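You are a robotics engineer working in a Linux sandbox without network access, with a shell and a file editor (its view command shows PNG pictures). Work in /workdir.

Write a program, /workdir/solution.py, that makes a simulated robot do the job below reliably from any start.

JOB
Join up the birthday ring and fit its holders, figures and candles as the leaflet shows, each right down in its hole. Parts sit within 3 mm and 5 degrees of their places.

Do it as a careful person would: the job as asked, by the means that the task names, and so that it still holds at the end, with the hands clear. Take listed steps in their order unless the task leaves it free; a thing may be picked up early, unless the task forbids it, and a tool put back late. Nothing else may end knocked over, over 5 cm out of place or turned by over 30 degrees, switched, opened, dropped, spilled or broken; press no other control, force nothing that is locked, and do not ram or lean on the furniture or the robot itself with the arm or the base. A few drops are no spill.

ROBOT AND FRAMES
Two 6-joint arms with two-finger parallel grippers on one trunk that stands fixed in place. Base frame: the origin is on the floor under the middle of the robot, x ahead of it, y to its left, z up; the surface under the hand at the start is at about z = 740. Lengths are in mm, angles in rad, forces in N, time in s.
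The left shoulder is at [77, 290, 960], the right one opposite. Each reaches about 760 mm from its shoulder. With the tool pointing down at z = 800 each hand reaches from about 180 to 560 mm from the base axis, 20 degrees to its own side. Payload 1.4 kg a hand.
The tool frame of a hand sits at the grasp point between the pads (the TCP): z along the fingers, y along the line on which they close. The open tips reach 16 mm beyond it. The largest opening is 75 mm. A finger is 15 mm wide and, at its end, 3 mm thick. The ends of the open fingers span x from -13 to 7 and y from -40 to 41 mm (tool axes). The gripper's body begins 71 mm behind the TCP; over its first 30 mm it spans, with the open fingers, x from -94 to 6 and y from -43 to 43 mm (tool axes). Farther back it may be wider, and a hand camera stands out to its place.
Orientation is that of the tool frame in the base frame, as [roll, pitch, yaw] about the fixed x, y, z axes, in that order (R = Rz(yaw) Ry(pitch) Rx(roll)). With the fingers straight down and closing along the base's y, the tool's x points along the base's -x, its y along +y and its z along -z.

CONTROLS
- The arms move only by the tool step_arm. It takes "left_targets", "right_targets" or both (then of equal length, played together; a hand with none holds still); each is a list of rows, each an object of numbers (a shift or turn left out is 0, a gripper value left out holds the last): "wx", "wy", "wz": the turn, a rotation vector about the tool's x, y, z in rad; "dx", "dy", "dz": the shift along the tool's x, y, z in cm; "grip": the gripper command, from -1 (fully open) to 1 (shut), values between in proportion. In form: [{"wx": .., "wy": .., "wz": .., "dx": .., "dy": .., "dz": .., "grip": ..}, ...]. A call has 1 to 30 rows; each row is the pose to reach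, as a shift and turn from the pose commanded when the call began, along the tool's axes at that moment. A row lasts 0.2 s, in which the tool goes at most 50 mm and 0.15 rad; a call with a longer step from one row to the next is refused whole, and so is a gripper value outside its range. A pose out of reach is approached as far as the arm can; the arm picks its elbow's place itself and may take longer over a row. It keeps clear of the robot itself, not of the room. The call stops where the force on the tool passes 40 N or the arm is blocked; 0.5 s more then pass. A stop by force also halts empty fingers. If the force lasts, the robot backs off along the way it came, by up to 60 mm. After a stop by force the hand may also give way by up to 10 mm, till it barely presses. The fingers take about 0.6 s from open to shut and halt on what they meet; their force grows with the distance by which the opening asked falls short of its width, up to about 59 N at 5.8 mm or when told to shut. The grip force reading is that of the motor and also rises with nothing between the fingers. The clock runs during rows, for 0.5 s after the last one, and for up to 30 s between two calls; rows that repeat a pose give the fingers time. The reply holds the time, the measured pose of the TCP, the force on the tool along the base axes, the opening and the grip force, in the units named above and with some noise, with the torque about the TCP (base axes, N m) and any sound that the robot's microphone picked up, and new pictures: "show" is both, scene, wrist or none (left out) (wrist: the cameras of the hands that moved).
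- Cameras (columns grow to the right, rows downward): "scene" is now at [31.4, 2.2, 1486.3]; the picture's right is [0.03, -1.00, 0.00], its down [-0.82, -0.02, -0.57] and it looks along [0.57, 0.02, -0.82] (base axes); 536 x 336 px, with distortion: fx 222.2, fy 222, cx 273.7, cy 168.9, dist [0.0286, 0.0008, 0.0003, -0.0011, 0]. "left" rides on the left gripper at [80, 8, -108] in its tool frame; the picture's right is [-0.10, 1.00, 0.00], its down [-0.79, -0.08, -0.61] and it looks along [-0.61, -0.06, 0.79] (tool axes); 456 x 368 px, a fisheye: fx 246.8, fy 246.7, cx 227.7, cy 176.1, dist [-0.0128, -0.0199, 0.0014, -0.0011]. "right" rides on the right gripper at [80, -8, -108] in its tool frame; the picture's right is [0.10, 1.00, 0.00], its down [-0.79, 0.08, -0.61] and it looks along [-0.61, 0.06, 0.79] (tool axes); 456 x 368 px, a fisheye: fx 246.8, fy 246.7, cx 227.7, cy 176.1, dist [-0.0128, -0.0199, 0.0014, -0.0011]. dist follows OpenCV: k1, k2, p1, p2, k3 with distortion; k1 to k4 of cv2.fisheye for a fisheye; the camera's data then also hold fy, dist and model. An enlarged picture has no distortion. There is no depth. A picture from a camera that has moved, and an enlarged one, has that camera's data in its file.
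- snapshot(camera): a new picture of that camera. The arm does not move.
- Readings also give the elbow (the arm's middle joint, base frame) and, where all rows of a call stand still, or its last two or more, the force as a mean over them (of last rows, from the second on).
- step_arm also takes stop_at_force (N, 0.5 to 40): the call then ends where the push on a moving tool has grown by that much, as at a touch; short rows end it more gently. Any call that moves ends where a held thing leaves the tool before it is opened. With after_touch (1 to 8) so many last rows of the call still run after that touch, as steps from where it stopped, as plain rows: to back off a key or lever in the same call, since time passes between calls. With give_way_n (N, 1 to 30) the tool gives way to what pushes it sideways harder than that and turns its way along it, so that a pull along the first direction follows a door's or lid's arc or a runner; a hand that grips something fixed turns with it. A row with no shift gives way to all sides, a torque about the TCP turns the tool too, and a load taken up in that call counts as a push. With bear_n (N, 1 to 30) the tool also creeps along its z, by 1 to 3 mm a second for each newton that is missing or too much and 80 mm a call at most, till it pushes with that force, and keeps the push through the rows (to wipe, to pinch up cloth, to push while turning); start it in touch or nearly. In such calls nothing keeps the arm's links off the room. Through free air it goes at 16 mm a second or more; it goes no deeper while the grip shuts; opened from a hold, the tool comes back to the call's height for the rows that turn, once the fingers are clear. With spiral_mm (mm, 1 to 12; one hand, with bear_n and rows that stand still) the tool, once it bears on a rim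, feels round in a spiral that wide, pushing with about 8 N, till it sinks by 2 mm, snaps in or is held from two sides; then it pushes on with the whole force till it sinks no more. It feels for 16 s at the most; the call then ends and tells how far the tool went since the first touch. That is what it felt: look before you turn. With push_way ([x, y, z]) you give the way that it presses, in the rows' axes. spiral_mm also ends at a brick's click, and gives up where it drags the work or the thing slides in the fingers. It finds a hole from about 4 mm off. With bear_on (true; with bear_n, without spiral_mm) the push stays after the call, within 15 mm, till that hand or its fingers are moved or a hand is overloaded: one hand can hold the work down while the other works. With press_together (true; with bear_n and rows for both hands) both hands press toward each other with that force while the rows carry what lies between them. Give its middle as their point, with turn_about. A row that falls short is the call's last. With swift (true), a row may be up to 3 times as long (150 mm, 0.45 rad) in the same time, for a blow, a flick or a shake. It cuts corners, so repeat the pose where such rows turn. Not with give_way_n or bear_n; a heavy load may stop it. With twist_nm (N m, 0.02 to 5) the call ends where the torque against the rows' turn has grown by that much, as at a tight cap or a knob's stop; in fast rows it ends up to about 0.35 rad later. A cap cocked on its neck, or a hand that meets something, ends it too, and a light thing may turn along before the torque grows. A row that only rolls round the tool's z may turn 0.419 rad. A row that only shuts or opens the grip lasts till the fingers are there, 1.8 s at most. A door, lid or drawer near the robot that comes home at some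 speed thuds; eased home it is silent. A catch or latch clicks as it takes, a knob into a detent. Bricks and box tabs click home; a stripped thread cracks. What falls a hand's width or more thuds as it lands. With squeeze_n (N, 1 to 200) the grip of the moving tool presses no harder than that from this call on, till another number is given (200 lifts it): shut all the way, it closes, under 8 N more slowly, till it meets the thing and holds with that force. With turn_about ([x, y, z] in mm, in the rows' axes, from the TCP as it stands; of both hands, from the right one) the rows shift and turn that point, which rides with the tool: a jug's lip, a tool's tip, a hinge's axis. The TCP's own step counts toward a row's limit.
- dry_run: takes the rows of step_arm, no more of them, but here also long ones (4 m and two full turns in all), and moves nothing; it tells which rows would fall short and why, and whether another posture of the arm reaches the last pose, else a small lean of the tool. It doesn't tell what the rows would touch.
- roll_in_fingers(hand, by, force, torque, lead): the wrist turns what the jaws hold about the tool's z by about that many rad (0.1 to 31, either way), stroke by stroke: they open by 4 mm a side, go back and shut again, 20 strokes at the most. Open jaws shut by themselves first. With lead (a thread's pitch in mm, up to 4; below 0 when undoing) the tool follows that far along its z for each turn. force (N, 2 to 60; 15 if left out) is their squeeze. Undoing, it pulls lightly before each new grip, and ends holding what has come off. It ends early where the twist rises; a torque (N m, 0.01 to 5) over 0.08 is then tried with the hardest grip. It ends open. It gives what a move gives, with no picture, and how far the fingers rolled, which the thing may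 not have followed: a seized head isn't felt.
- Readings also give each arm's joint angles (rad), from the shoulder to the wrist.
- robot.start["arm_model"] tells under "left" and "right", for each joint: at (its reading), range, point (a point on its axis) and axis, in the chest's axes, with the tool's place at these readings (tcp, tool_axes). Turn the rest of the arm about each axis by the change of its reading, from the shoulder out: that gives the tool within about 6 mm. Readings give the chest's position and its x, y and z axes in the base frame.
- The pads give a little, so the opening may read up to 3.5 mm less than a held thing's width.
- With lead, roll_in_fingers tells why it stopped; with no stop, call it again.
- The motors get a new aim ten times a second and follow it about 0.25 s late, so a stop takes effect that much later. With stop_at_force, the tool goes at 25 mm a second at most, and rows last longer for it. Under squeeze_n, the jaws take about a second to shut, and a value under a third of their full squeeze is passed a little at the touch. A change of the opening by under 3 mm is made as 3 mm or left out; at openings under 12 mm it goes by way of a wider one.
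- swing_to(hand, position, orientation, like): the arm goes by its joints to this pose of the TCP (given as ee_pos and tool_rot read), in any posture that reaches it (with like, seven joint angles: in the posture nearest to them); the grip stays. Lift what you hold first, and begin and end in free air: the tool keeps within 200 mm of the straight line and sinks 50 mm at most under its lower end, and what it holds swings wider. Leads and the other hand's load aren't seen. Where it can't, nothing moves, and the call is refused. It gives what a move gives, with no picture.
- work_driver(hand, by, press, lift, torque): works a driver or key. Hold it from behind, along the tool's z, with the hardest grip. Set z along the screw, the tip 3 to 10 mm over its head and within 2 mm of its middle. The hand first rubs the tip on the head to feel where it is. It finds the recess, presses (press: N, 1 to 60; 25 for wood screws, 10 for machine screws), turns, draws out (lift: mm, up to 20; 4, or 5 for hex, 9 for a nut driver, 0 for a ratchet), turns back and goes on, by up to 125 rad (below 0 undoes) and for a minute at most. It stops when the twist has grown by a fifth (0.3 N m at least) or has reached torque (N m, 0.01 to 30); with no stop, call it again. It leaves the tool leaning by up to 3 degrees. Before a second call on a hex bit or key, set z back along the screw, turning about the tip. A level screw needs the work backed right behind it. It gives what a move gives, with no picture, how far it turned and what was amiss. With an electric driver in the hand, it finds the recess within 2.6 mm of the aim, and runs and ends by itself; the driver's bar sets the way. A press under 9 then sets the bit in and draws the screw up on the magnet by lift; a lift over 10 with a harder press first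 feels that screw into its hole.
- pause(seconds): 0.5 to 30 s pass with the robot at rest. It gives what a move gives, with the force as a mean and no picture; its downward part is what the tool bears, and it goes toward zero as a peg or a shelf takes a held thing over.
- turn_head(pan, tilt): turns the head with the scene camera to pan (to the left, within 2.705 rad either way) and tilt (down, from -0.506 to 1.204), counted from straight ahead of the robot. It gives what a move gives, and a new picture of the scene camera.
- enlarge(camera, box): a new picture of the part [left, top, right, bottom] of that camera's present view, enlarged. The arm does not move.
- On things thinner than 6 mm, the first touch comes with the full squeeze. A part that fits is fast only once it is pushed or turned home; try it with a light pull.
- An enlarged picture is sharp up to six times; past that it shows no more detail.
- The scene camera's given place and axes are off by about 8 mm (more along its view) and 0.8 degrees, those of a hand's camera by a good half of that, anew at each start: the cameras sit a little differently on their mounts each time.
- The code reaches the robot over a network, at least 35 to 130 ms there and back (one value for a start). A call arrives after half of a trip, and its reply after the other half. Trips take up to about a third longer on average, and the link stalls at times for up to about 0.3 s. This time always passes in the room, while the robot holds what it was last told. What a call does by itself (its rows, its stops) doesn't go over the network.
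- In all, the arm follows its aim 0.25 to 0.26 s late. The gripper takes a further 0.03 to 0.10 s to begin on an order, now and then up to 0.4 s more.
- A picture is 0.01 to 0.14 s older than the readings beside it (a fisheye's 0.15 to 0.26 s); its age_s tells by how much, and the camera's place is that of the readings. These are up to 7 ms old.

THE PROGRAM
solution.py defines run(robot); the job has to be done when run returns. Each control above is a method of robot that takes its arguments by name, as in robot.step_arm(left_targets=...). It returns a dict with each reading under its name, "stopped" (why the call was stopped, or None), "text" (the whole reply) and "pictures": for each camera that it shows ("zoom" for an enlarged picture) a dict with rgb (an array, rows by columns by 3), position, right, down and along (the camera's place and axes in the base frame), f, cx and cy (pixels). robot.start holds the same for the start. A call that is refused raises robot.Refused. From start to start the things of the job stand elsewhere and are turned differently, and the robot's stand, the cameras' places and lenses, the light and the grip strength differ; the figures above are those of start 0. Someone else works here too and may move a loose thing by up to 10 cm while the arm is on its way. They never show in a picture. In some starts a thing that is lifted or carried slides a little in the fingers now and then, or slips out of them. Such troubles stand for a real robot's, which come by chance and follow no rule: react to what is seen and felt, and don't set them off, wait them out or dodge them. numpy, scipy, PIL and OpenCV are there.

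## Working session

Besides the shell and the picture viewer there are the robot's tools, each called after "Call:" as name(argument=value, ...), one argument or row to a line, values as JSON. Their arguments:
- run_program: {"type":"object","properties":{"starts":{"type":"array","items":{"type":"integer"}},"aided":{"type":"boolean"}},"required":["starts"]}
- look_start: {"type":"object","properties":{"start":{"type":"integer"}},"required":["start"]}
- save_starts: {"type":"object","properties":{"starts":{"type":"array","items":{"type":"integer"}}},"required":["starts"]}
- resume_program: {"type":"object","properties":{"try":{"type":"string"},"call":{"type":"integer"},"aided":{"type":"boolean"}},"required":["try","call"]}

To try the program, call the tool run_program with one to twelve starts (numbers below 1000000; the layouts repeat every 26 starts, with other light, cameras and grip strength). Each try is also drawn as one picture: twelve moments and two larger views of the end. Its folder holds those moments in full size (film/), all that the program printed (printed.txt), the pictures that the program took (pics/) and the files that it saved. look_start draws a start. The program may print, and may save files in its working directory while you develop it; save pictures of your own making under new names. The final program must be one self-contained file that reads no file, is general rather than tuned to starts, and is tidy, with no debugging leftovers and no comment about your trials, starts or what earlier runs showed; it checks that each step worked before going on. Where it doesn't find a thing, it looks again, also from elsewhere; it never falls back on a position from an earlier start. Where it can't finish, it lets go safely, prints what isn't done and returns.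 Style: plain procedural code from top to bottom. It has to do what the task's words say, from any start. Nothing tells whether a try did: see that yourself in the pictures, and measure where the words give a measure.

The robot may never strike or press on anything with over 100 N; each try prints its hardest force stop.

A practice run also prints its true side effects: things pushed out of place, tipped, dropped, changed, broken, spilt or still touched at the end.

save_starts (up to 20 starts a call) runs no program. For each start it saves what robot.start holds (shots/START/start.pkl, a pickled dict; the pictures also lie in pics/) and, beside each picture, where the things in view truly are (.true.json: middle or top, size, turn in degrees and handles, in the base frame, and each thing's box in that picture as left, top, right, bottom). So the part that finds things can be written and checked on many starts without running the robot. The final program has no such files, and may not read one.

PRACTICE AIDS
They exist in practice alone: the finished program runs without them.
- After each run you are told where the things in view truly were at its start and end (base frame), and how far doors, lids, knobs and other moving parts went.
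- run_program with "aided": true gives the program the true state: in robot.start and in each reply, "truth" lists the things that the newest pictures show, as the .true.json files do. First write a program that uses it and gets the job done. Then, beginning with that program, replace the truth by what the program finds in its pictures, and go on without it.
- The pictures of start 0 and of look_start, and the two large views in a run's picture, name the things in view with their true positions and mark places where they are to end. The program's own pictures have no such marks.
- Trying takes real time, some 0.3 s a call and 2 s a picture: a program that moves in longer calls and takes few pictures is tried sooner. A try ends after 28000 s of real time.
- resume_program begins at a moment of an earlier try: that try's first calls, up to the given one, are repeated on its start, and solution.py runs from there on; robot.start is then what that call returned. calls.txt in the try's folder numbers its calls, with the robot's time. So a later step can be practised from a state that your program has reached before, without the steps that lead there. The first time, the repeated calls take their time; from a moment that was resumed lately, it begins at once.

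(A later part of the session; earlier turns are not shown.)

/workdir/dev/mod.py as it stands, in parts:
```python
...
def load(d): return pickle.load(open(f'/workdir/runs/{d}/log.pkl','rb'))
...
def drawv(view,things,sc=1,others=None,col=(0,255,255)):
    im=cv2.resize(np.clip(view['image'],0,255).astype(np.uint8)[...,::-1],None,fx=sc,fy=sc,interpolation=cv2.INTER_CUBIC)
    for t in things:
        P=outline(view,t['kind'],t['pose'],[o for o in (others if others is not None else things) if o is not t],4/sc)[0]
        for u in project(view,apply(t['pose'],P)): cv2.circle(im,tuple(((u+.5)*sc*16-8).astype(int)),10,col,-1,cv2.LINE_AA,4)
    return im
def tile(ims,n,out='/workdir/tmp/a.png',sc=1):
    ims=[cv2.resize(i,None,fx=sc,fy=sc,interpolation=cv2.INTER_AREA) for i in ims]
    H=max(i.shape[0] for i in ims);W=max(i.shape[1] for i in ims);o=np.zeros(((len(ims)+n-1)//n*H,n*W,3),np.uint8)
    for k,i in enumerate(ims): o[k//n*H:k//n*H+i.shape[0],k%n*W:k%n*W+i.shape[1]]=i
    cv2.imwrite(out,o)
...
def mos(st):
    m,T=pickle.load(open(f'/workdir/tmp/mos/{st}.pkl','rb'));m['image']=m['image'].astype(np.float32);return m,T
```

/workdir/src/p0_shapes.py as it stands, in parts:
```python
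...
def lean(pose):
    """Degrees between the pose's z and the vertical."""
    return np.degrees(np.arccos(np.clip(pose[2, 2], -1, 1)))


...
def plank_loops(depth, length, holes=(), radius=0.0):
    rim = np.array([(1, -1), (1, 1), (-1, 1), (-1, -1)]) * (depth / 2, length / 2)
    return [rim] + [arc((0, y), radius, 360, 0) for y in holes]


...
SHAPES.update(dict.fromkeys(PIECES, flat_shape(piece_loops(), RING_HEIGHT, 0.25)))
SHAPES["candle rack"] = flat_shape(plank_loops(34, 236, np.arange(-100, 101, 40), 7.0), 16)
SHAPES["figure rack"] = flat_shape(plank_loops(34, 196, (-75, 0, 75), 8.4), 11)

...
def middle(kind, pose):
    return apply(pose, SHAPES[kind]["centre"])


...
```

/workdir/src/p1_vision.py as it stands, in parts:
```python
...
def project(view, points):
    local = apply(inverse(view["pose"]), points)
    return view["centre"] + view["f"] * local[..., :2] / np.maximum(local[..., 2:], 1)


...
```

```bash
cd /workdir; cat src/p1_vision.py src/p2_survey.py
```

```text
# ---------------------------------------------------------------- seeing
# A view is a pinhole picture: image, f, centre (pixels) and pose (x right, y down, z ahead).

RAY_STEPS = np.r_[1:30:1.0, 30:150:3.0]


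def project(view, points):
    local = apply(inverse(view["pose"]), points)
    return view["centre"] + view["f"] * local[..., :2] / np.maximum(local[..., 2:], 1)


def on_level(view, pixels, height):
    """Where the rays of pixels meet the level at that height."""
    plane = (np.asarray(pixels, float) - view["centre"]) / view["f"]
    rays = np.concatenate([plane, np.ones_like(plane[..., :1])], -1) @ view["pose"][:3, :3].T
    eye = view["pose"][:3, 3]
    return eye + rays * (height - eye[2]) / np.minimum(rays[..., 2:], -0.05)


def in_picture(view, pixels, border=3):
    return ((pixels >= border) & (pixels < np.array(view["image"].shape[1::-1]) - 1 - border)).all(-1)


def pixels_per_mm(view, point):
    return view["f"] / max(apply(inverse(view["pose"]), point)[2], 30)


def sample(image, pixels):
    pixels = pixels.astype(np.float32)
    return cv2.remap(image, pixels[..., 0], pixels[..., 1], cv2.INTER_LINEAR, borderMode=cv2.BORDER_REPLICATE)


def turned_edges(kind, eye, step):
    """Points and directions of a turned part's contours and creases, seen from eye in its own frame."""
    profile = SHAPES[kind]["profile"]
    sides = np.diff(profile, axis=0)
    normals = unit(sides)[:, ::-1] * (1, -1)
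    sway = normals[:, 0] * np.hypot(eye[0], eye[1])
    facing = normals[:, 1] * (eye[2] - profile[:-1, 1]) - normals[:, 0] * profile[:-1, 0]
    rows = []
    for i, side in enumerate(sides):
        if sway[i] > abs(facing[i]):
            count = max(1, round(np.linalg.norm(side) / step))
            line = profile[i] + side * ((np.arange(count) + 0.5) / count)[:, None]
            for angle in np.arccos(-facing[i] / sway[i]) * np.array([-1, 1]):
                rows.append(np.c_[line, np.tile((angle, side[0], 0, side[1]), (count, 1))])
        if i:
            count = max(4, round(2 * np.pi * profile[i, 0] / step))
            angles = (np.arange(count) + 0.5) * 2 * np.pi / count
            below, above = (sway[j] * np.cos(angles) + facing[j] > 0 for j in (i - 1, i))
            convex = sides[i - 1] @ normals[i] > 0
            angles = angles[(below != above) & convex | below & above & (i in CREASES.get(kind, ()))]
            rows.append(np.c_[np.tile(profile[i], (len(angles), 1)), angles, np.tile((0, 1, 0), (len(angles), 1))])
    r, z, angle, out, around, up = np.vstack(rows).T
    c, s = np.cos(angle + np.arctan2(eye[1], eye[0])), np.sin(angle + np.arctan2(eye[1], eye[0]))
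    return np.c_[r * c, r * s, z], unit(np.c_[out * c - around * s, out * s + around * c, up])


def flat_edges(kind, eye, step):
    """Points and directions of a flat part's upper edges and of the lower ones that face the eye."""
    shape = SHAPES[kind]
    rows = []
    for i, loop in enumerate(shape["loops"]):
        line, way = along_loop(loop, step)
        rows.append(np.c_[line, np.full(len(line), shape["height"]), way])
        if i == 0:
            front = ((eye[:2] - line) * way[:, ::-1] * (1, -1)).sum(1) > 0.2 * eye[2]
            rows.append(np.c_[line, np.zeros(len(line)), way][front])
    rows = np.vstack(rows)
    return rows[:, :3], np.c_[rows[:, 3:], np.zeros(len(rows))]


def unhidden(points, eye, things, gripper=None):
    """Which points the eye sees past the things and past the gripper (tool pose, opening)."""
    rays = unit(eye - points)
    steps = np.minimum(RAY_STEPS, np.linalg.norm(eye - points, axis=1)[:, None] - 15)
    path = points[:, None] + rays[:, None] * steps[..., None]
    seen = np.ones(len(points), bool)
    for thing in things:
        offset = middle(thing["kind"], thing["pose"]) - points
        near = seen & (np.linalg.norm(np.cross(offset, rays), axis=1) < SHAPES[thing["kind"]]["reach"] + 2)
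        if near.any():
            seen[near] = distance(thing["kind"], thing["pose"], path[near]).min(1) > thing.get("halo", -0.35)
    if gripper is not None and seen.any():
        seen[seen] = gripper_distance(*gripper, path[seen][:, ::2]).min(1) > 1.5
    return seen


def outline(view, kind, pose, others=(), spacing=3.0):
    """The edges of a thing that show in the view, in the thing's own frame."""
    eye = view["pose"][:3, 3]
    step = max(0.5, spacing / pixels_per_mm(view, middle(kind, pose)))
    edges = turned_edges if kind in PROFILES else flat_edges
    points, ways = edges(kind, apply(inverse(pose), eye), step)
    inside = in_picture(view, project(view, apply(pose, points)), -40)
    points, ways = points[inside], ways[inside]
    seen = unhidden(apply(pose, points), eye, [{"kind": kind, "pose": pose}, *others], view.get("gripper"))
    return points[seen], ways[seen]


def edge_pixels(view, pose, points, ways):
    pixels = project(view, apply(pose, points))
    tangents = unit(project(view, apply(pose, points + 0.1 * ways)) - pixels)
    return pixels, tangents[:, ::-1] * (-1, 1)


def nearest_edges(image, pixels, normals, span):
    """For each pixel: how far along its normal the best edge lies, and how strong it is."""
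    offsets = np.arange(-span - 1, span + 1.01, 0.5)
    line = pixels[:, None] + offsets[:, None] * normals[:, None]
    across = normals[:, None, ::-1] * (1, -1)
    strips = [sample(image, line + side * across) for side in (-1, 0, 1)]
    strip = sum(strips) / 3
    slope = np.linalg.norm(strip[:, 2:] - strip[:, :-2], axis=2)
    sideways = np.linalg.norm(strips[0] - strips[2], axis=2)[:, 1:-1] / 2
    peak = (slope[:, 1:-1] >= slope[:, :-2]) & (slope[:, 1:-1] >= slope[:, 2:])
    strength = np.maximum(slope - 1.5 * sideways, 0)[:, 1:-1] * peak
    best = (np.sqrt(strength) * np.exp(-(offsets[2:-2] / span) ** 2)).argmax(1)
    rows = np.arange(len(best))
    a, b, c = (slope[rows, best + k] for k in range(3))
    return offsets[best + 2] + 0.25 * np.clip((a - c) / np.minimum(a - 2 * b + c, -1e-6), -2, 2), strength[rows, best]


def fit_edges(view, pose, points, ways, prior, covariance, spans):
    """Moves a pose till its edges lie on the picture's. Gives pose, information and share of edges found."""
    stiffness = np.linalg.inv(covariance)
    information, found = np.zeros((6, 6)), 0.0
    for span in spans:
        pixels, normals = edge_pixels(view, pose, points, ways)
        inside = in_picture(view, pixels)
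        if inside.sum() < 12:
            return pose, information, 0.0
        pixels, normals, local = pixels[inside], normals[inside], points[inside]
        offsets, strength = nearest_edges(view["image"], pixels, normals, span)
        targets = pixels + offsets[:, None] * normals
        noise = max(0.35, 0.09 * pixels_per_mm(view, apply(pose, local.mean(0))))
        for _ in range(3):
            world = apply(pose, local)
            seen = apply(inverse(view["pose"]), world)
            plane = seen[:, :2] / seen[:, 2:]
            errors = ((targets - view["centre"] - view["f"] * plane) * normals).sum(1)
            pull = (np.c_[normals, -(normals * plane).sum(1)] * view["f"] / seen[:, 2:]) @ view["pose"][:3, :3].T
            jacobian = np.c_[np.cross(world - pose[:3, 3], pull), pull]
            weights = strength / (strength + 5) / (1 + (errors / max(1.5 * noise, span / 4)) ** 2)
            weights *= min(1, 60 / len(local)) / noise ** 2
            information = jacobian.T @ (jacobian * weights[:, None])
            wish = jacobian.T @ (weights * errors) + stiffness @ between(pose, prior)
            pose = nudge(pose, np.linalg.solve(information + stiffness, wish))
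        found = np.mean(np.minimum(strength / 5, 1) * (np.abs(errors) < max(1.0, 2.5 * noise)))
    return pose, information, found


def edge_maps(view, scale):
    """The picture's edges, shrunk by scale, in twelve layers by direction."""
    if scale not in view.setdefault("maps", {}):
        image = cv2.GaussianBlur(view["image"], (0, 0), 0.5 * scale)[::scale, ::scale]
        gx, gy = cv2.Sobel(image, -1, 1, 0) / 8, cv2.Sobel(image, -1, 0, 1) / 8
        xx, xy, yy = (gx * gx).sum(2), (gx * gy).sum(2), (gy * gy).sum(2)
        power = xx + yy + 1e-6
        strength = power / (power + 25)
        view["maps"][scale] = np.array([
            cv2.GaussianBlur((((np.cos(a) ** 2 * xx + np.sin(2 * a) * xy + np.sin(a) ** 2 * yy) / power) ** 6
                              * strength).astype(np.float32), (0, 0), 0.8) for a in np.arange(12) * np.pi / 12])
    return view["maps"][scale]


def slide(maps, layers, pixels, reach):
    """The mean of the maps under a pattern of pixels, for every shift of it within reach."""
    total = np.zeros((2 * reach + 1, 2 * reach + 1), np.float32)
    height, width = maps.shape[1:]
    for layer, (u, v) in zip(layers, np.rint(pixels).astype(int) - reach):
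        left, top = max(u, 0), max(v, 0)
        right, bottom = min(u + 2 * reach + 1, width), min(v + 2 * reach + 1, height)
        if left < right and top < bottom:
            total[top - v:bottom - v, left - u:right - u] += maps[layer, top:bottom, left:right]
    return total / max(len(pixels), 1)


def best_shifts(view, pixels, normals, reach, count, tint=None):
    """The shifts within reach (pixels) at which a pattern of edges, and of tinted spots, matches best."""
    scale = int(np.clip(np.ptp(pixels, axis=0).max() / 70, 1, 4))
    layers = np.rint(np.arctan2(normals[:, 1], normals[:, 0]) / np.pi * 12).astype(int) % 12
    cells = int(reach / scale) + 1
    every = len(pixels) // 150 + 1
    scores = slide(edge_maps(view, scale), layers[::every], pixels[::every] / scale, cells)
    if tint is not None:
        mask, spots = tint
        scores *= 0.3 + slide(mask[None, ::scale, ::scale], [0] * len(spots), spots / scale, cells)
    v, u = np.nonzero(scores >= cv2.dilate(scores, np.ones((5, 5))))
    order = np.argsort(-scores[v, u])[:count]
    return [(scores[v[i], u[i]], (np.array([u[i], v[i]]) - cells) * scale) for i in order]


def shifted_in_view(view, kind, pose, pixels, covariance):
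    """The likeliest shift of a thing that moves its image by so many pixels."""
    centre = middle(kind, pose)
    slope = (project(view, centre + np.eye(3)) - project(view, centre)).T
    room = covariance[3:, 3:]
    return shift(*room @ slope.T @ np.linalg.solve(slope @ room @ slope.T, pixels)) @ pose


def refine(view, kind, pose, prior, covariance, others=(), span=6):
    """Fits a thing that is already near its image. Gives pose, information and share of edges found."""
    for spans in ((span, (span + 3) / 2), (3, 2, 2)):
        points, ways = outline(view, kind, pose, others)
        pose, information, found = fit_edges(view, pose, points, ways, prior, covariance, spans)
    return pose, information, found


def measure(view, kind, prior, covariance, others=(), reach=10.0):
    """Seeks a thing within reach (mm) of its prior pose. Gives pose, information and share of edges found."""
    points, ways = outline(view, kind, prior, others)
    pixels, normals = edge_pixels(view, prior, points, ways)
    inside = in_picture(view, pixels)
    if inside.sum() < 12:
        return prior, np.zeros((6, 6)), 0.0
    scale = pixels_per_mm(view, apply(prior, points[inside].mean(0)))
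    fits = []
    for _, offset in best_shifts(view, pixels[inside], normals[inside], reach * scale, 3):
        start = shifted_in_view(view, kind, prior, offset, covariance)
        fits.append(refine(view, kind, start, prior, covariance, others, np.clip(2 * scale, 4, 12)))
        if fits[-1][2] > 0.8:
            break
    return max(fits, key=lambda fit: fit[2])


def mosaic(views, f=1000.0):
    """Joins views that share one eye and direction, evening out their exposures."""
    spans = [(np.array([(0, 0), view["image"].shape[1::-1]]) - view["centre"]) / view["f"] * f for view in views]
    low, high = np.min(spans, (0, 1)), np.max(spans, (0, 1))
    size = tuple((high - low).astype(int))
    image = np.zeros(size[::-1] + (3,), np.float32)
    depth = np.zeros(size[::-1], np.float32)
    for view in views:
        zoom = f / view["f"]
        warp = np.c_[np.eye(2) * zoom, -low - zoom * view["centre"]]
        tile = cv2.warpAffine(view["image"], warp, size, flags=cv2.INTER_CUBIC, borderMode=cv2.BORDER_REPLICATE)
        inner = cv2.erode(cv2.warpAffine(np.full(view["image"].shape[:2], 255, np.uint8), warp, size) // 255,
                          np.ones((5, 5)), borderValue=0)
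        weight = np.minimum(cv2.distanceTransform(inner, cv2.DIST_L2, 3), 12) * view["f"] ** 4 / f ** 4
        shared = (weight > 0) & (depth > 0) & (tile.max(2) < 220)
        if shared.sum() > 200:
            tile *= np.median(image[shared] / (tile[shared] + 0.5), axis=0)
        depth += weight
        image += (tile - image) * (weight / np.maximum(depth, 1e-9))[..., None]
    return {"image": image, "f": f, "centre": -low, "pose": views[0]["pose"]}


# ---------------------------------------------------------------- finding things
# A thing is a dict: kind, pose, and the pose's covariance as "error".

# Least and greatest hue, least saturation, and least brightness relative to the picture's median.
TINTS = {"blue": (180, 235, 0.2, 0.6), "orange": (24, 66, 0.2, 1.15), "pink": (280, 368, 0.05, 1.15),
         "toadstool": (345, 371, 0.4, 0.4), "fir": (90, 160, 0.25, 0.2), "pear": (40, 66, 0.45, 0.6),
         "candle": (28, 64, 0.2, 0.6), "holder": (27, 72, 0.15, 0.4), "board": (4, 27, 0.24, 0.4)}
# The stretch of a turned part's axis that shows its tint.
TINTED = {"toadstool": (42, 52), "fir": (24, 58), "pear": (20, 48), "candle": (24, 74), "holder": (8, 22)}
# Heights at which a part's lowest point can come to rest.
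LEVELS = np.r_[TABLE_Z, BOARD_Z + np.array([0, 8, 11, 16, 20])]
GOOD_MATCH = 0.55


def tint_mask(view, kind):
    if "hsv" not in view:
        view["hsv"] = cv2.cvtColor(np.maximum(view["image"], 0), cv2.COLOR_RGB2HSV)
        view["hsv"][..., 2] /= np.median(view["hsv"][..., 2][view["hsv"][..., 2] > 1])
    hue, saturation, value = np.moveaxis(view["hsv"], -1, 0)
    if kind in RACKS:
        return ((value < 0.55) & (value > 0.01)).astype(np.float32)
    low, high, pale, dark = TINTS[kind]
    mask = ((hue - low) % 360 < high - low) & (saturation > pale) & (value > dark)
    if kind == "pink":
        mask |= (saturation < 0.13) & (value > 1.35)
    return mask.astype(np.float32)


def tint_spots(kind):
    if kind in TINTED:
        return np.c_[np.zeros((7, 2)), np.linspace(*TINTED[kind], 7)]
    if kind in RACKS:
        return np.c_[np.full(7, -17.0), np.linspace(-90, 90, 7), np.full(7, 5.0)]
    return np.vstack([np.c_[arc((0, 0), radius, -55, 55, 10), np.full(10, RING_HEIGHT)] for radius in (73, 107)])


def quality(view, mask, kind, pose, found, others):
    """How well edges and tint bear out a fitted pose, from 0 to 1."""
    spots = apply(pose, tint_spots(kind))
    spots = spots[unhidden(spots, view["pose"][:3, 3], others) & in_picture(view, project(view, spots))]
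    if len(spots) < 3:
        return 0.0
    return found * min(1.0, 0.4 + sample(mask, project(view, spots)[None]).mean())


def on_board(points):
    """Points in the board's frame, and their distance from its rim (below 0 inside)."""
    local = apply(inverse(state["board"]), points)
    return local, (np.abs(local[..., :2]) - state["board size"] / 2).max(-1)


def ground_gap(points):
    """Signed distance of points from the table and the board."""
    points = np.asarray(points, float)
    return np.minimum(points[..., 2] - TABLE_Z, np.maximum(on_board(points)[1], points[..., 2] - BOARD_Z))


def thing_gap(points, things):
    """Signed distance of points from the nearest of the things; far things are left out."""
    gap = np.full(len(points), 50.0)
    for thing in things:
        near = np.linalg.norm(points - middle(thing["kind"], thing["pose"]), axis=1) < SHAPES[thing["kind"]]["reach"] + 25
        if near.any():
            gap[near] = np.minimum(gap[near], distance(thing["kind"], thing["pose"], points[near]))
    return gap


def settled(view, kind, pose, others):
    """Slides a pose along the line of sight to the lowest level at which it is clear of all else."""
    eye, centre = view["pose"][:3, 3], middle(kind, pose)
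    lowest = apply(pose, SHAPES[kind]["skin"])[:, 2].min()
    for level in LEVELS:
        moved = shift(*(eye - centre) * (level - lowest) / (eye[2] - centre[2])) @ pose
        skin = apply(moved, SHAPES[kind]["skin"])
        if min(ground_gap(skin).min(), thing_gap(skin, others).min()) > -2.2:
            return moved
    return None


def search_spots(view, mask, kind, known):
    """Points that cover the tinted patches near the board which no small known part explains."""
    shape = SHAPES[kind]
    scale = view["f"] / (view["pose"][2, 3] - BOARD_Z)
    cell = int(scale * (12 if kind in PROFILES else 24))
    share = cv2.blur(mask, (cell // 2, cell // 2))[::cell // 2, ::cell // 2]
    v, u = np.nonzero(share > 0.5)
    pixels = np.c_[u, v][np.argsort(-share[v, u], kind="stable")] * (cell // 2)
    points = on_level(view, pixels, BOARD_Z + (15 if kind in PROFILES else shape["height"]))
    local, outside = on_board(points)
    wanted = (outside < (0 if kind in RACKS else 200)) & (local[:, 0] < state["board size"][0] / 2 + shape["reach"])
    wanted &= local[:, 0] > -state["board size"][0] / 2 - 50
    small = [dict(thing, halo=2.5) for thing in known if thing["kind"] in PROFILES]
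    pixels = pixels[wanted][unhidden(points[wanted], view["pose"][:3, 3], small)]
    spots = []
    for pixel in pixels:
        if all(np.abs(pixel - spot).max() > cell for spot in spots):
            spots.append(pixel)
    return spots, 1.3 * cell


def search(view, kind, tilts, known):
    """Seeks a kind anywhere in the view, resting at one of the tilts. Gives (quality, pose), best first."""
    shape = SHAPES[kind]
    mask = tint_mask(view, kind)
    spots, reach = search_spots(view, mask, kind, known)
    turns = np.arange(-30, 31, 3) if kind in RACKS else np.arange(0, 360, 420 / shape["reach"])
    attitudes = [resting_pose(kind, (0, 0, BOARD_Z), tilt, yaw) for tilt in tilts
                 for yaw in ([0] if kind in PROFILES and tilt % 180 == 0 else turns)]
    hits = []
    for spot in spots:
        tried = []
        for attitude in attitudes:
            anchor = apply(attitude, tint_spots(kind).mean(0))
            pose = shift(*on_level(view, spot, anchor[2]) - anchor) @ attitude
            if kind in PROFILES:
                points, ways = outline(view, kind, pose, spacing=2.0)
            else:
                points, ways = flat_edges(kind, apply(inverse(pose), view["pose"][:3, 3]), 8.0)
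            if len(points) > 12:
                tint = mask, project(view, apply(pose, tint_spots(kind)))
                tried += [(score, offset, pose) for score, offset
                          in best_shifts(view, *edge_pixels(view, pose, points, ways), reach, 1, tint)]
        hits += sorted(tried, key=lambda hit: -hit[0])[:3]
    results = []
    for _, offset, pose in sorted(hits, key=lambda hit: -hit[0])[:8 + 5 * COUNTS[kind]]:
        error = spread(*((8, 6, 8, 12) if kind in PIECES else (1, 3, 8, 1) if lean(pose) < 1 else (8, 12, 8, 1)))
        pose = shifted_in_view(view, kind, pose, offset, spread(1, 1, 1, 0.01))
        solids = [thing for thing in known if thing["kind"] not in PROFILES or kind == "candle"]
        if kind in PROFILES:
            pose = settled(view, kind, pose, solids)
        if pose is not None:
            pose, _, found = refine(view, kind, pose, pose, error, known, 5)
            results.append((quality(view, mask, kind, pose, found, known), pose))
    return sorted(results, key=lambda result: -result[0])


def sighted(view, kind, pose):
    """A thing as one view places it: less sure along the line of sight than across it."""
    error = spread(0.4 if kind in PIECES else 1.5 if lean(pose) < 8 else 8, 0.4 if kind in PIECES else 8, 1, 1)
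    ray = unit(middle(kind, pose) - view["pose"][:3, 3])
    error[3:, 3:] += np.outer(ray, ray) * (0 if kind in PIECES else 2.0) ** 2
    return {"kind": kind, "pose": pose, "error": error}


def of_kind(kind, things=None):
    return [thing for thing in (state["things"] if things is None else things) if thing["kind"] == kind]


def is_new(kind, pose, things):
    """Whether a pose is not just another sight of one of the things."""
    apart = [np.linalg.norm(middle(kind, pose) - middle(thing["kind"], thing["pose"])) for thing in things
             if thing["kind"] == kind or (thing["kind"] in RACKS and kind in RACKS)]
    return all(gap > (50 if kind in RACKS else 11 if kind == "candle" else 20) for gap in apart)


def confirm(view, kind, pose, others):
    """The thing, if the view shows one at about that pose."""
    error = spread(3, 2, 4, 3) if kind in PIECES else spread(1.5 if lean(pose) < 8 else 6, 6, 3, 0.5)
    pose, _, found = measure(view, kind, pose, error, others, 5)
    if quality(view, tint_mask(view, kind), kind, pose, found, others) < GOOD_MATCH:
        return None
    return sighted(view, kind, pose)


def seats(kind, things=None):
    """Where the leaflet puts parts of this kind, given where the parts that take them are."""
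    if kind in PIECES:
        return [blue["pose"] @ turn("z", 120 * PIECES.index(kind)) for blue in of_kind("blue", things)]
    if kind == "candle":
        holders = [holder for holder in of_kind("holder", things) if is_seated(holder, things)]
        return [holder["pose"] @ shift(0, 0, 25 - PEG_LENGTH[kind]) for holder in holders]
    depth = shift(RING_RADIUS, 0, RING_HEIGHT - PEG_LENGTH[kind])
    return [piece["pose"] @ turn("z", angle) @ depth for name in PIECES for piece in of_kind(name, things)
            for angle in ((-40, 40) if kind == "holder" else (0,) * (FIGURE_OF[name] == kind))]


def joint_errors(pose, other, ends=(-60, 60)):
    """How far a piece's knob and socket lie from where they would lie at the other pose."""
    points = [apply(turn("z", end), (RING_RADIUS, 10.45, RING_HEIGHT / 2)) for end in ends]
    return apply(pose, points) - apply(other, points)


def sits_at(kind, pose, seat):
    if kind in PIECES:
        errors = joint_errors(pose, seat)
        return np.linalg.norm(errors[:, :2], axis=1).max() < 12 and np.abs(errors[:, 2]).max() < 4
    error = pose[:3, 3] - seat[:3, 3]
    return np.hypot(error[0], error[1]) < 3.2 and abs(error[2]) < 4 and lean(inverse(seat) @ pose) < 7


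def is_seated(thing, things=None):
    return any(sits_at(thing["kind"], thing["pose"], seat) for seat in seats(thing["kind"], things))


def take_stock(view, expected, kept=()):
    """All things that the view shows: those expected first, then those in their seats, then the rest."""
    things = list(kept)
    for kind, count in COUNTS.items():
        tilts = RESTING_TILTS.get(kind, [0])
        for stage in ("expected", "seated", tilts[:1], tilts[1:]):
            if len(of_kind(kind, things)) >= count:
                break
            later = [thing for thing in expected if list(COUNTS).index(thing["kind"]) > list(COUNTS).index(kind)]
            if stage in ("expected", "seated"):
                poses = [thing["pose"] for thing in of_kind(kind, expected)]
                if stage == "seated":
                    poses = [] if kind in RACKS else seats(kind, things)
                for pose in poses:
                    thing = is_new(kind, pose, things) and confirm(view, kind, pose, things + later)
                    if thing and len(of_kind(kind, things)) < count and is_new(kind, thing["pose"], things):
                        things.append(thing)
            elif stage:
                for score, pose in search(view, kind, stage, things):
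                    if score > GOOD_MATCH and len(of_kind(kind, things)) < count and is_new(kind, pose, things):
                        things.append(sighted(view, kind, pose))
    return things


def find_board(view):
    """Sets the board's pose and size, and the stretch behind it where the leaflet stands."""
    grid = np.stack(np.meshgrid(np.arange(100, 800, 2.0), np.arange(-450, 900, 2.0), [BOARD_Z]), -1)[:, :, 0]
    brown = (sample(tint_mask(view, "board"), project(view, grid)) > 0.5).astype(np.uint8)
    brown = cv2.morphologyEx(brown, cv2.MORPH_OPEN, np.ones((11, 11)))
    rims = cv2.findContours(brown, cv2.RETR_EXTERNAL, cv2.CHAIN_APPROX_SIMPLE)[0]
    if not rims:
        return False
    rim = max(rims, key=cv2.contourArea)[:, 0]
    centre, size, angle = cv2.minAreaRect(grid[rim[:, 1], rim[:, 0], :2].astype(np.float32))
    state["board"] = shift(*centre, BOARD_Z) @ turn("z", (angle + 45) % 90 - 45)
    state["board size"] = np.sort(size) + 2.0
    behind = np.stack(np.meshgrid(state["board size"][0] / 2 + np.arange(30, 90, 2.0), np.arange(-500, 500, 5.0), [0]),
                      -1)[:, :, 0]
    hsv = sample(view["hsv"], project(view, apply(state["board"], behind)))
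    white = behind[((hsv[..., 1] < 0.2) & (hsv[..., 2] > 1.3)).mean(1) > 0.3, 0, 1]
    state["leaflet"] = (white.min() - 10, white.max() + 10) if len(white) else (-500, 500)
    return True


def head_correction(view, pieces):
    """The correction of the head camera's pose that lays the pieces flat on the board."""
    sights = []
    for piece in pieces:
        pose = refine(view, piece["kind"], piece["pose"], piece["pose"], spread(10, 5, 30, 30))[0]
        sights.append(inverse(view["pose"]) @ pose @ shift(74, 0, 0))

    def errors(step):
        poses = [nudge(view["pose"], step) @ sight for sight in sights]
        flat = np.array([np.r_[pose[:2, 2] / 0.005, (pose[2, 3] - BOARD_Z) / 0.7] for pose in poses])
        return np.r_[step / np.r_[[0.014] * 3, 8, 8, 10], (flat / (1 + (flat ** 2).sum(1)[:, None] / soft) ** 0.4).ravel()]

    step = np.zeros(6)
    for soft in (3000, 100, 9):
        step = least_squares(errors, step, x_scale=[0.01] * 3 + [5] * 3).x
    return nudge(view["pose"], step) @ inverse(view["pose"])
```

```bash
cd /workdir; cat dev/mod.py dev/kin0.py dev/lib0.py; cat tmp/sv.py
```

```text
import glob,pickle,time,sys
exec(''.join(open(f).read() for f in sorted(glob.glob('/workdir/src/p*.py'))))
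np.set_printoptions(precision=2,suppress=True,linewidth=170)
def load(d): return pickle.load(open(f'/workdir/runs/{d}/log.pkl','rb'))
def asview(p):
    R=np.array([p['right'],p['down'],p['along']]).T
    return dict(image=cv2.GaussianBlur(p['rgb'].astype(np.float32),(0,0),0.7),f=p['f'],centre=np.array([p['cx'],p['cy']]),pose=frame(Rotation.from_matrix(R).as_matrix(),p['position']))
def drawv(view,things,sc=1,others=None,col=(0,255,255)):
    im=cv2.resize(np.clip(view['image'],0,255).astype(np.uint8)[...,::-1],None,fx=sc,fy=sc,interpolation=cv2.INTER_CUBIC)
    for t in things:
        P=outline(view,t['kind'],t['pose'],[o for o in (others if others is not None else things) if o is not t],4/sc)[0]
        for u in project(view,apply(t['pose'],P)): cv2.circle(im,tuple(((u+.5)*sc*16-8).astype(int)),10,col,-1,cv2.LINE_AA,4)
    return im
def tile(ims,n,out='/workdir/tmp/a.png',sc=1):
    ims=[cv2.resize(i,None,fx=sc,fy=sc,interpolation=cv2.INTER_AREA) for i in ims]
    H=max(i.shape[0] for i in ims);W=max(i.shape[1] for i in ims);o=np.zeros(((len(ims)+n-1)//n*H,n*W,3),np.uint8)
    for k,i in enumerate(ims): o[k//n*H:k//n*H+i.shape[0],k%n*W:k%n*W+i.shape[1]]=i
    cv2.imwrite(out,o)
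def survey_log(st):
    return load([d for d in sorted(glob.glob(f'/workdir/runs/00[567]_start{st}'))][-1].split('/')[-1])
def truth_things(L):
    T=[r['truth'] for t,r in L if r.get('truth')]
    T=T[0] if isinstance(T[0],list) else T[0]['things'];o=[]
    for t in T:
        k=t['name'].split();k=k[0] if k[0] not in('candle','birthday') else 'holder' if k[0]=='candle' else 'candle'
        if k in PIECES:
            P=turn('z',t['yaw']+90);P=shift(*(np.array(t['centre'])-apply(P,(70.7,0,10))))@P
        else: P=shift(*t['centre'][:2],t['foot_top_z'][0])
        o.append(dict(kind=k,pose=P,tilt=t['tilt'],centre=np.array(t['centre'])))
    return o
def mos(st):
    m,T=pickle.load(open(f'/workdir/tmp/mos/{st}.pkl','rb'));m['image']=m['image'].astype(np.float32);return m,T
SIDE={'left':-1,'right':1}
def rot(axis,a):
    c,s=np.cos(a),np.sin(a);i,j=(axis+1)%3,(axis+2)%3
    M=np.eye(3);M[i,i]=M[j,j]=c;M[i,j]=-s;M[j,i]=s
    return M
def canon(h,q):
    s=SIDE[h];return np.array([s*q[0],q[1],q[3],q[4],s*(q[5]-np.pi/2),s*q[6]])
LINK=np.array([[20,0,0],[0,0,264],[-60,0,245],[0,0,74],[0,0,0],[44,0,166.25]])
def chain(h,a):
    p=np.array([60,-300.*SIDE[h],960]);R=np.eye(3);o=[]
    for ax,v,l in zip((2,1,1,1,0,2),a,LINK):
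        R=R@rot(ax,v);o.append((p,R[:,ax]));p=p+R@l
    return p,R,o
def fk(h,a): return chain(h,a)[:2]
def ik(h,p,R):
    w=p-R@LINK[5]-[60,-300*SIDE[h],960]
    a1=np.arctan2(w[1],w[0]);M=rot(2,-a1)@R
    pitch=np.arctan2(M[0,2],M[2,2])%(2*np.pi);a5=-np.arcsin(M[1,2]);a6=np.arctan2(M[1,0],M[1,1])
    x=np.hypot(w[0],w[1])-20-74*np.sin(pitch);z=w[2]-74*np.cos(pitch)
    l2=np.hypot(60,245);c=(x*x+z*z-264**2-l2**2)/(2*264*l2)
    if abs(c)>1: return None
    b=np.arccos(c);a2=np.arctan2(x,z)-np.arctan2(l2*np.sin(b),264+l2*c);a3=b+np.arctan2(60,245)
    return np.array([a1,a2,a3,pitch-a2-a3,a5,a6])
def torque(h,a):
    p,R,o=chain(h,a)
    M=[(1,1.3,(o[1][0]+o[2][0])/2),(2,1.0,(o[2][0]+o[3][0])/2),(3,.45,o[4][0]),(5,1.0,p+R@[-44,0,-100])]
    return np.array([sum(m*np.cross(c-o[j][0],[0,0,-9.81e-3])@o[j][1] for k,m,c in M if k>=j) for j in range(6)])
def mount(h):
    s=-SIDE[h]
    al=np.array([-.61,-.06*s,.79]);al/=np.linalg.norm(al);r=np.array([-.1*s,1,0]);r-=al*(r@al);r/=np.linalg.norm(r)
    return np.array([80,8.*s,-108]),np.array([r,np.cross(al,r),al]).T
import numpy as np, pickle, cv2
from scipy.spatial.transform import Rotation as Rot
np.set_printoptions(precision=2,suppress=True,linewidth=160)
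LOG=[]; ST={}
def call(name,tag='',**k):
    r=getattr(ST['robot'],name)(**k)
    LOG.append((tag,name,k,r))
    if 'left_ee_pos' in r: ST['r']=r
    return r
def save(): pickle.dump(LOG,open('log.pkl','wb'))
def begin(robot): ST['robot']=robot; ST['r']=robot.start; LOG.append(('start','start',{},robot.start))
def pose(h,r=None):
    r=r or ST['r']
    return np.array(r[h+'_ee_pos'],float),Rot.from_euler('xyz',r[h+'_tool_rot']).as_matrix()
def ori(yaw,tilt): return Rot.from_euler('ZY',[yaw,-tilt],degrees=True).as_matrix()@np.diag([-1.,1,-1])
def rows(dp,dw,n,grip=None,hold=0):
    o=[]
    for i in list(range(1,n+1))+[n]*hold:
        d=dict(zip(('dx','dy','dz','wx','wy','wz'),map(float,np.r_[dp/10,dw]*i/n)))
        if grip is not None: d['grip']=grip
        o.append(d)
    return o
def move(h,p,R,tag='',step=30,hold=1,grip=None,**k):
    p0,R0=pose(h)
    dp=R0.T@(np.array(p,float)-p0);dw=Rot.from_matrix(R0.T@R).as_rotvec()
    n=int(max(1,np.ceil(np.linalg.norm(dp)/step),np.ceil(np.linalg.norm(dw)/0.12)))
    r=call('step_arm',tag,**{h+'_targets':rows(dp,dw,n,grip,hold)},**k)
    p1,R1=pose(h)
    print(tag,'err',p1-p,np.degrees(Rot.from_matrix(R1@R.T).as_rotvec()),'F',r[h+'_contact_force'],r['stopped'],r['t'])
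    return r
def shift(h,d,tag='',n=1,hold=1,**k):
    p0,R0=pose(h)
    r=call('step_arm',tag,**{h+'_targets':rows(R0.T@np.array(d,float),np.zeros(3),n,None,hold)},**k)
    p1,R1=pose(h)
    print(tag,d,'went',p1-p0,np.degrees(Rot.from_matrix(R1@R0.T).as_rotvec()),'F',r[h+'_contact_force'],r['stopped'],r['t'])
    return r
def swing(h,p,R,tag=''):
    return call('swing_to',tag,hand=h,position=[float(v) for v in p],orientation=[float(v) for v in Rot.from_matrix(R).as_euler('xyz')])
def zoom(c,u,v,w,tag=''):
    h=w*(368/456 if c!='scene' else 336/536)
    return call('enlarge',tag,camera=c,box=[int(u-w),int(v-h),int(u+w),int(v+h)])
def spx(p,P):
    d=np.array(P)-p['position']
    return p['cx']+p['f']*d@p['right']/(d@p['along']), p['cy']+p['f']*d@p['down']/(d@p['along'])
exec(open('/workdir/dev/mod.py').read())
ims=[];cv2.setNumThreads(1)
_s=search
def search(view,kind,tilts,known):
    r=_s(view,kind,tilts,known);o=[];sel=list(known)
    for q,p in r:
        if is_new(kind,p,sel): o.append(q);sel.append(dict(kind=kind,pose=p))
    n=COUNTS[kind]-len(of_kind(kind,known));Q.append(f"{kind[:4]}{'L' if tilts[0] else ''}:"+'/'.join('%d'%(100*q) for q in o[max(0,n-2 if kind=='holder' else n-1):n+1]));return r
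for st in map(int,sys.argv[1:]):
    v,TH=mos(st);t0=time.time();Q=[]
    find_board(v)
    pcs=[]
    for k in PIECES:
        r=search(v,k,[0],[])
        if r and r[0][0]>GOOD_MATCH: pcs.append(sighted(v,k,r[0][1]))
    C=head_correction(v,pcs);v['pose']=C@v['pose']
    for p in pcs: p['pose']=C@refine(dict(v,pose=inverse(C)@v['pose']),p['kind'],p['pose'],p['pose'],spread(10,5,30,30))[0]
    find_board(v)
    T=take_stock(v,pcs);state['things']=T
    E=[]
    for t in TH:
        c=[middle(x['kind'],x['pose']) if t['kind'] not in PIECES else apply(x['pose'],(70.7,0,10)) for x in of_kind(t['kind'],T)]
        E.append(min((x-t['centre'] for x in c),key=np.linalg.norm) if c else [99]*3)
    E=np.array(E);m=np.median(E,0);m[2]=0
    print(st,len(T),' '.join(Q),'| off',m[:2].round(0),'max',abs(E-m).max(0).round(1),state['board size'].round(),np.array(state['leaflet']).astype(int),'%.0fs'%(time.time()-t0),flush=True)
    pickle.dump({k:state[k] for k in('things','board','board size','leaflet')},open(f'/workdir/tmp/mos/{st}.world','wb'))
    ims.append(drawv(v,T)[150:-200,250:-100])
tile(ims[:4],2,sc=.85)
```

```bash
cd /workdir; python3 - <<'E'
import re
p='src/p0_shapes.py';s=open(p).read()
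s=s.replace('plank_loops(34, 236, np.arange(-100, 101, 40), 7.0), 16)','plank_loops(36.2, 240, np.arange(-100, 101, 40), 7.35), 15.6)')
s=s.replace('plank_loops(34, 196, (-75, 0, 75), 8.4), 11)','plank_loops(35.8, 200, (-75, 0, 75), 8.5), 11.7)')
open(p,'w').write(s)
p='src/p2_survey.py';s=open(p).read()
s=s.replace('np.full(7, -17.0)','np.full(7, -18.0)').replace('[0, 8, 11, 16, 20]','[0, 8, 11.7, 15.6, 20]')
open(p,'w').write(s)
E
(OMP_NUM_THREADS=1 python3 tmp/sv.py 13 14 15 16 17 18 19 20 21 22 23 24 25 > tmp/sv2.txt 2>&1 &) ; OMP_NUM_THREADS=1 python3 tmp/sv.py 0 1 2 3 4 5 6 7 8 9 10 11 12; sleep 15; cat tmp/sv2.txt; cat tmp/mk_mos.py
```

```text
0 19 blue:97 oran:97/59 pink:97/56 cand:45 figu:89 toad:91/9 fir:30 firL:79 pear:92/38 cand:74/39 hold:83/82/42 | off [-3.  3.] max [3.2 1.  0.5] [320. 778.] [-205  245] 17s
1 20 blue:97/54 oran:97/49 pink:98 cand:71/54 figu:87 toad:91/36 fir:79/35 pear:90/46 cand:88/38 hold:82/70/40 | off [-13.  -2.] max [2.  1.4 1.1] [320. 778.] [-230  220] 22s
2 20 blue:97/53 oran:97 pink:97/52 cand:77/49 figu:78 toad:98/23 fir:84 pear:95/36 cand:80/41 hold:81/80/36 | off [12.  1.] max [0.8 1.6 1. ] [324. 786.] [-230  210] 14s
3 20 blue:96/49 oran:97/52 pink:97/55 cand:79/49 figu:75 toad:98/21 fir:80 pear:91/37 cand:92/42 hold:79/42/39 holdL:69/50 | off [ 2. -3.] max [3.4 1.2 1. ] [320. 778.] [-240  200] 19s
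4 20 blue:95/51 oran:94/52 pink:98/58 cand:78/36 figu:79/44 toad:98/21 fir:76 pear:92/30 cand:88/34 hold:82/82/34 | off [-3.  3.] max [7.7 2.5 1.6] [322. 781.] [-210  240] 14s
5 20 blue:97/49 oran:98/50 pink:96 cand:80/44 figu:80 toad:97/21 fir:84 pear:89/42 cand:91/41 hold:81/81/42 | off [10. 11.] max [2.9 1.  0.9] [322. 779.] [-240  205] 18s
6 19 blue:96/48 oran:96/53 pink:95/50 cand:75/35 figu:64 toad:98/9 fir:82 pear:89/40 cand:86/34 hold:41/34/34 holdL:70/43/39 | off [2. 2.] max [97.9  6.   2.7] [320. 778.] [-235  215] 25s
7 19 blue:97/48 oran:96/53 pink:97/49 cand:51/46 figu:88/48 toad:97/23 fir:82 pear:94/49 cand:74/39 hold:81/81/36 | off [-2.  7.] max [0.9 1.5 0.9] [322. 780.] [-245  210] 14s
8 20 blue:96/52 oran:97/55 pink:96/51 cand:79/52 figu:75 toad:100/28 fir:81 pear:93/44 cand:88/38 hold:82/76/37 | off [-6. -0.] max [1.3 2.1 1.2] [320. 778.] [-170  270] 18s
9 20 blue:96/52 oran:50/49 pink:99/57 oran:72/51 cand:78/47 figu:77/52 toad:97/23 fir:84 pear:94/35 cand:87/38 hold:80/79/36 | off [ 9. -0.] max [4.  2.6 5.9] [330. 778.] [-220  225] 16s
10 20 blue:97/48 oran:97/50 pink:95/56 cand:65/44 figu:82/45 toad:93/11 fir:80 pear:92/34 cand:70/38 hold:81/78/37 | off [ 8. -9.] max [1.7 0.8 8. ] [321. 779.] [-245  200] 17s
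11 20 blue:91/51 oran:95/50 pink:98/56 cand:76/49 figu:64 toad:76 fir:87 pear:89/41 cand:67/34 hold:81/76/36 | off [-3.  3.] max [5.3 2.8 9.9] [319. 776.] [-215  225] 14s
12 20 blue:96/52 oran:96/38 pink:94/51 cand:77/38 figu:77 toad:100/21 fir:79 pear:87/34 cand:82/42 hold:83/82/34 | off [-10.  -7.] max [1.2 1.7 1.1] [318. 778.] [-195  255] 15s
13 20 blue:98/48 oran:99/57 pink:97/54 cand:80/44 figu:79 toad:100/15 fir:77 pear:89/35 cand:88/32 hold:80/78/39 | off [-0.  5.] max [15.4  3.8  2.5] [322. 781.] [-210  240] 17s
14 20 blue:96/53 oran:95/55 pink:96/53 cand:69/43 figu:85 toad:91/21 fir:31 firL:74 pear:91/44 cand:83/48 hold:81/35/35 holdL:57/46 | off [-9. -5.] max [5.2 3.8 1.6] [318. 778.] [-250  190] 22s
15 19 blue:97/48 oran:92/53 pink:98/60 cand:50/50 figu:90/51 toad:92/23 fir:30/12 firL:80 pear:93/40 cand:67/38 hold:82/79/37 | off [  6. -17.] max [7.9 1.8 0.8] [322. 781.] [-180  260] 18s
16 20 blue:97 oran:94/53 pink:96/47 cand:74/52 figu:76/42 toad:97/25 fir:75 pear:91/34 cand:86/31 hold:77/76/39 | off [-8. -7.] max [5.3 1.7 3.7] [320. 787.] [-225  220] 11s
17 20 blue:96/49 oran:97/59 pink:97/49 cand:78/45 figu:68/45 toad:100/21 fir:90/34 pear:93/35 cand:71/35 hold:85/79/35 | off [ 3. -5.] max [4.4 1.3 7.7] [322. 781.] [-250  195] 14s
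18 20 blue:97/48 oran:98/55 pink:96/55 cand:80/44 figu:65/32 toad:99/15 fir:89 pear:88/40 cand:81/37 hold:77/73/36 | off [-3.  3.] max [ 5.3  1.3 11.3] [321. 779.] [-250  195] 16s
19 20 blue:96/48 oran:96/52 pink:98/51 cand:79/46 figu:80/53 toad:100/18 fir:78 pear:94/36 cand:89/41 hold:86/85/37 | off [-1.  5.] max [2.5 1.9 1.8] [320. 780.] [-170  280] 20s
20 20 blue:96/51 oran:97/55 pink:98/57 cand:79/52 figu:68 toad:96/19 fir:85 pear:89/35 cand:86/35 hold:82/80/41 | off [-4. -4.] max [1.7 0.7 0.7] [326. 781.] [-225  225] 18s
21 19 blue:96/53 oran:87/55 pink:96/52 cand:52/45 figu:73/53 toad:98/20 fir:83 pear:89/40 cand:66/30 hold:70/42/40 holdL:73/45 | off [-1.  0.] max [6.  2.1 2.3] [322. 780.] [-240  200] 20s
22 20 blue:97/53 oran:98/59 pink:96/50 cand:80/45 figu:80 toad:97/24 fir:78 pear:89/42 cand:67/46 hold:81/75/44 | off [-7.  8.] max [3.9 1.6 7.8] [322. 781.] [-140  300] 16s
23 20 blue:96/48 oran:96/53 pink:97/55 cand:77/45 figu:79/33 toad:95/22 fir:79 pear:91/36 cand:72/63 hold:84/81/43 | off [11.  6.] max [3.5 1.1 7.8] [320. 788.] [-240  200] 16s
24 20 blue:97/48 oran:97/52 pink:97/53 cand:72/45 figu:75/50 toad:98/17 fir:85 pear:93/43 cand:86/35 hold:79/77/38 | off [ 1. -0.] max [5.5 1.2 0.8] [322. 780.] [-240  210] 15s
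25 20 blue:96/51 oran:98/59 pink:99/59 cand:79/51 figu:65 toad:97/17 fir:91/38 pear:92/46 cand:73/35 hold:82/78/39 | off [-6. -4.] max [ 5.8  1.2 10.8] [320. 780.] [-160  275] 16s
exec(open('/workdir/dev/mod.py').read())
import os;os.makedirs('/workdir/tmp/mos',exist_ok=True)
for st in range(26):
    L=survey_log(st);Z=[asview(r['pictures']['zoom']) for t,r in L if 'zoom' in r.get('pictures',{})]
    S=[r['pictures']['scene'] for t,r in L if 'scene' in r.get('pictures',{})][-1]
    b=asview(S);K=np.array([[S['f'],0,S['cx']],[0,S['fy'],S['cy']],[0,0,1]]);b['image']=cv2.undistort(b['image'],K,np.array(S['dist']))
    uv=project(b,[(x,y,748) for x in(170,720) for y in(-330,800)]);lo=np.maximum(uv.min(0),0).astype(int);hi=uv.max(0).astype(int)
    b['image']=b['image'][lo[1]:hi[1],lo[0]:hi[0]];b['centre']=b['centre']-lo
    m=mosaic([b]+Z);m['image']=m['image'].astype(np.float16)
    pickle.dump((m,truth_things(L)),open(f'/workdir/tmp/mos/{st}.pkl','wb'))
```

View /workdir/start0/pics/000_scene.png

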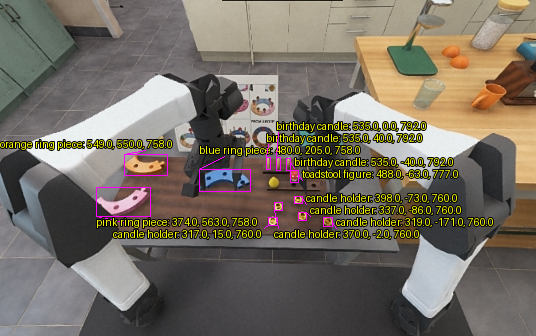

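```bash
cd /workdir; cat > tmp/ov.py <<'E'
exec(open('/workdir/dev/mod.py').read())
ims=[]
for st in map(int,sys.argv[1:]):
    v,TH=mos(st);W=pickle.load(open(f'/workdir/tmp/mos/{st}.world','rb'));state.update(W)
    pcs=[t for t in W['things'] if t['kind'] in PIECES]
    v['pose']=W['cam']
    T=W['things'];u=project(v,[middle(t['kind'],t['pose']) for t in T if t['kind'] not in PIECES]);lo=(u.min(0)-70).astype(int);hi=(u.max(0)+70).astype(int)
    im=drawv(v,T,2)[2*lo[1]:2*hi[1],2*lo[0]:2*hi[0]];ims.append(im)
    print(st,[(t['kind'][:4],t['pose'][:3,3].round().astype(int).tolist(),int(lean(t['pose']))) for t in T if t['kind'] not in PIECES])
tile(ims,2,sc=.8)
E
sed -i "s/pickle.dump({k:state\[k\] for k in('things','board','board size','leaflet')}/pickle.dump(dict({k:state[k] for k in('things','board','board size','leaflet')},cam=v['pose'])/" tmp/sv.py
(OMP_NUM_THREADS=1 python3 tmp/sv.py 0 6 >/dev/null &) ; OMP_NUM_THREADS=1 python3 tmp/sv.py 18 21 >/dev/null; sleep 8; python3 tmp/ov.py 0 6 18 21
```

```text
0 [('figu', [457, -58, 748], 0), ('toad', [485, -61, 748], 0), ('fir', [511, -216, 762], 99), ('pear', [459, 18, 747], 0), ('cand', [532, -77, 748], 0), ('cand', [530, -117, 748], 1), ('cand', [530, -37, 748], 1), ('cand', [530, -157, 748], 1), ('cand', [530, 3, 748], 1), ('cand', [530, 43, 748], 1), ('hold', [420, -197, 740], 0), ('hold', [316, -169, 748], 0), ('hold', [394, -71, 748], 1), ('hold', [366, 0, 748], 1), ('hold', [334, -84, 748], 1), ('hold', [313, 17, 748], 0)]
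6 [('cand', [487, -7, 748], 0), ('figu', [411, -8, 748], 0), ('toad', [411, -8, 749], 0), ('fir', [411, -83, 749], 2), ('pear', [412, 68, 748], 0), ('cand', [488, -108, 748], 0), ('cand', [488, -68, 748], 0), ('cand', [487, 13, 748], 0), ('cand', [488, -27, 748], 0), ('cand', [486, 93, 748], 0), ('cand', [486, 53, 748], 0), ('hold', [286, -27, 748], 0), ('hold', [268, 36, 748], 0), ('hold', [356, 14, 748], 0), ('hold', [336, 67, 748], 0), ('hold', [372, -140, 746], 63)]
18 [('cand', [482, -7, 748], 0), ('figu', [407, -3, 748], 0), ('toad', [401, -7, 759], 0), ('fir', [401, -81, 760], 0), ('pear', [403, 67, 758], 1), ('cand', [483, -108, 748], 0), ('cand', [483, -68, 748], 0), ('cand', [482, 93, 748], 0), ('cand', [483, -27, 748], 0), ('cand', [482, 52, 748], 0), ('cand', [479, 13, 756], 0), ('hold', [252, -3, 748], 0), ('hold', [264, -151, 740], 0), ('hold', [333, -109, 748], 0), ('hold', [332, -45, 748], 0), ('hold', [331, 67, 748], 0), ('hold', [263, 67, 748], 0)]
21 [('figu', [409, -10, 748], 0), ('toad', [409, -10, 749], 0), ('fir', [433, -91, 749], 1), ('pear', [411, 65, 748], 0), ('cand', [491, -72, 748], 2), ('cand', [482, -111, 748], 1), ('cand', [492, -32, 748], 4), ('cand', [481, 89, 748], 2), ('cand', [492, 9, 748], 3), ('cand', [493, 50, 748], 3), ('hold', [328, -130, 748], 0), ('hold', [322, -41, 748], 0), ('hold', [318, 40, 748], 0), ('hold', [255, 14, 748], 0), ('hold', [266, 66, 748], 0), ('hold', [256, -144, 746], 65)]
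```

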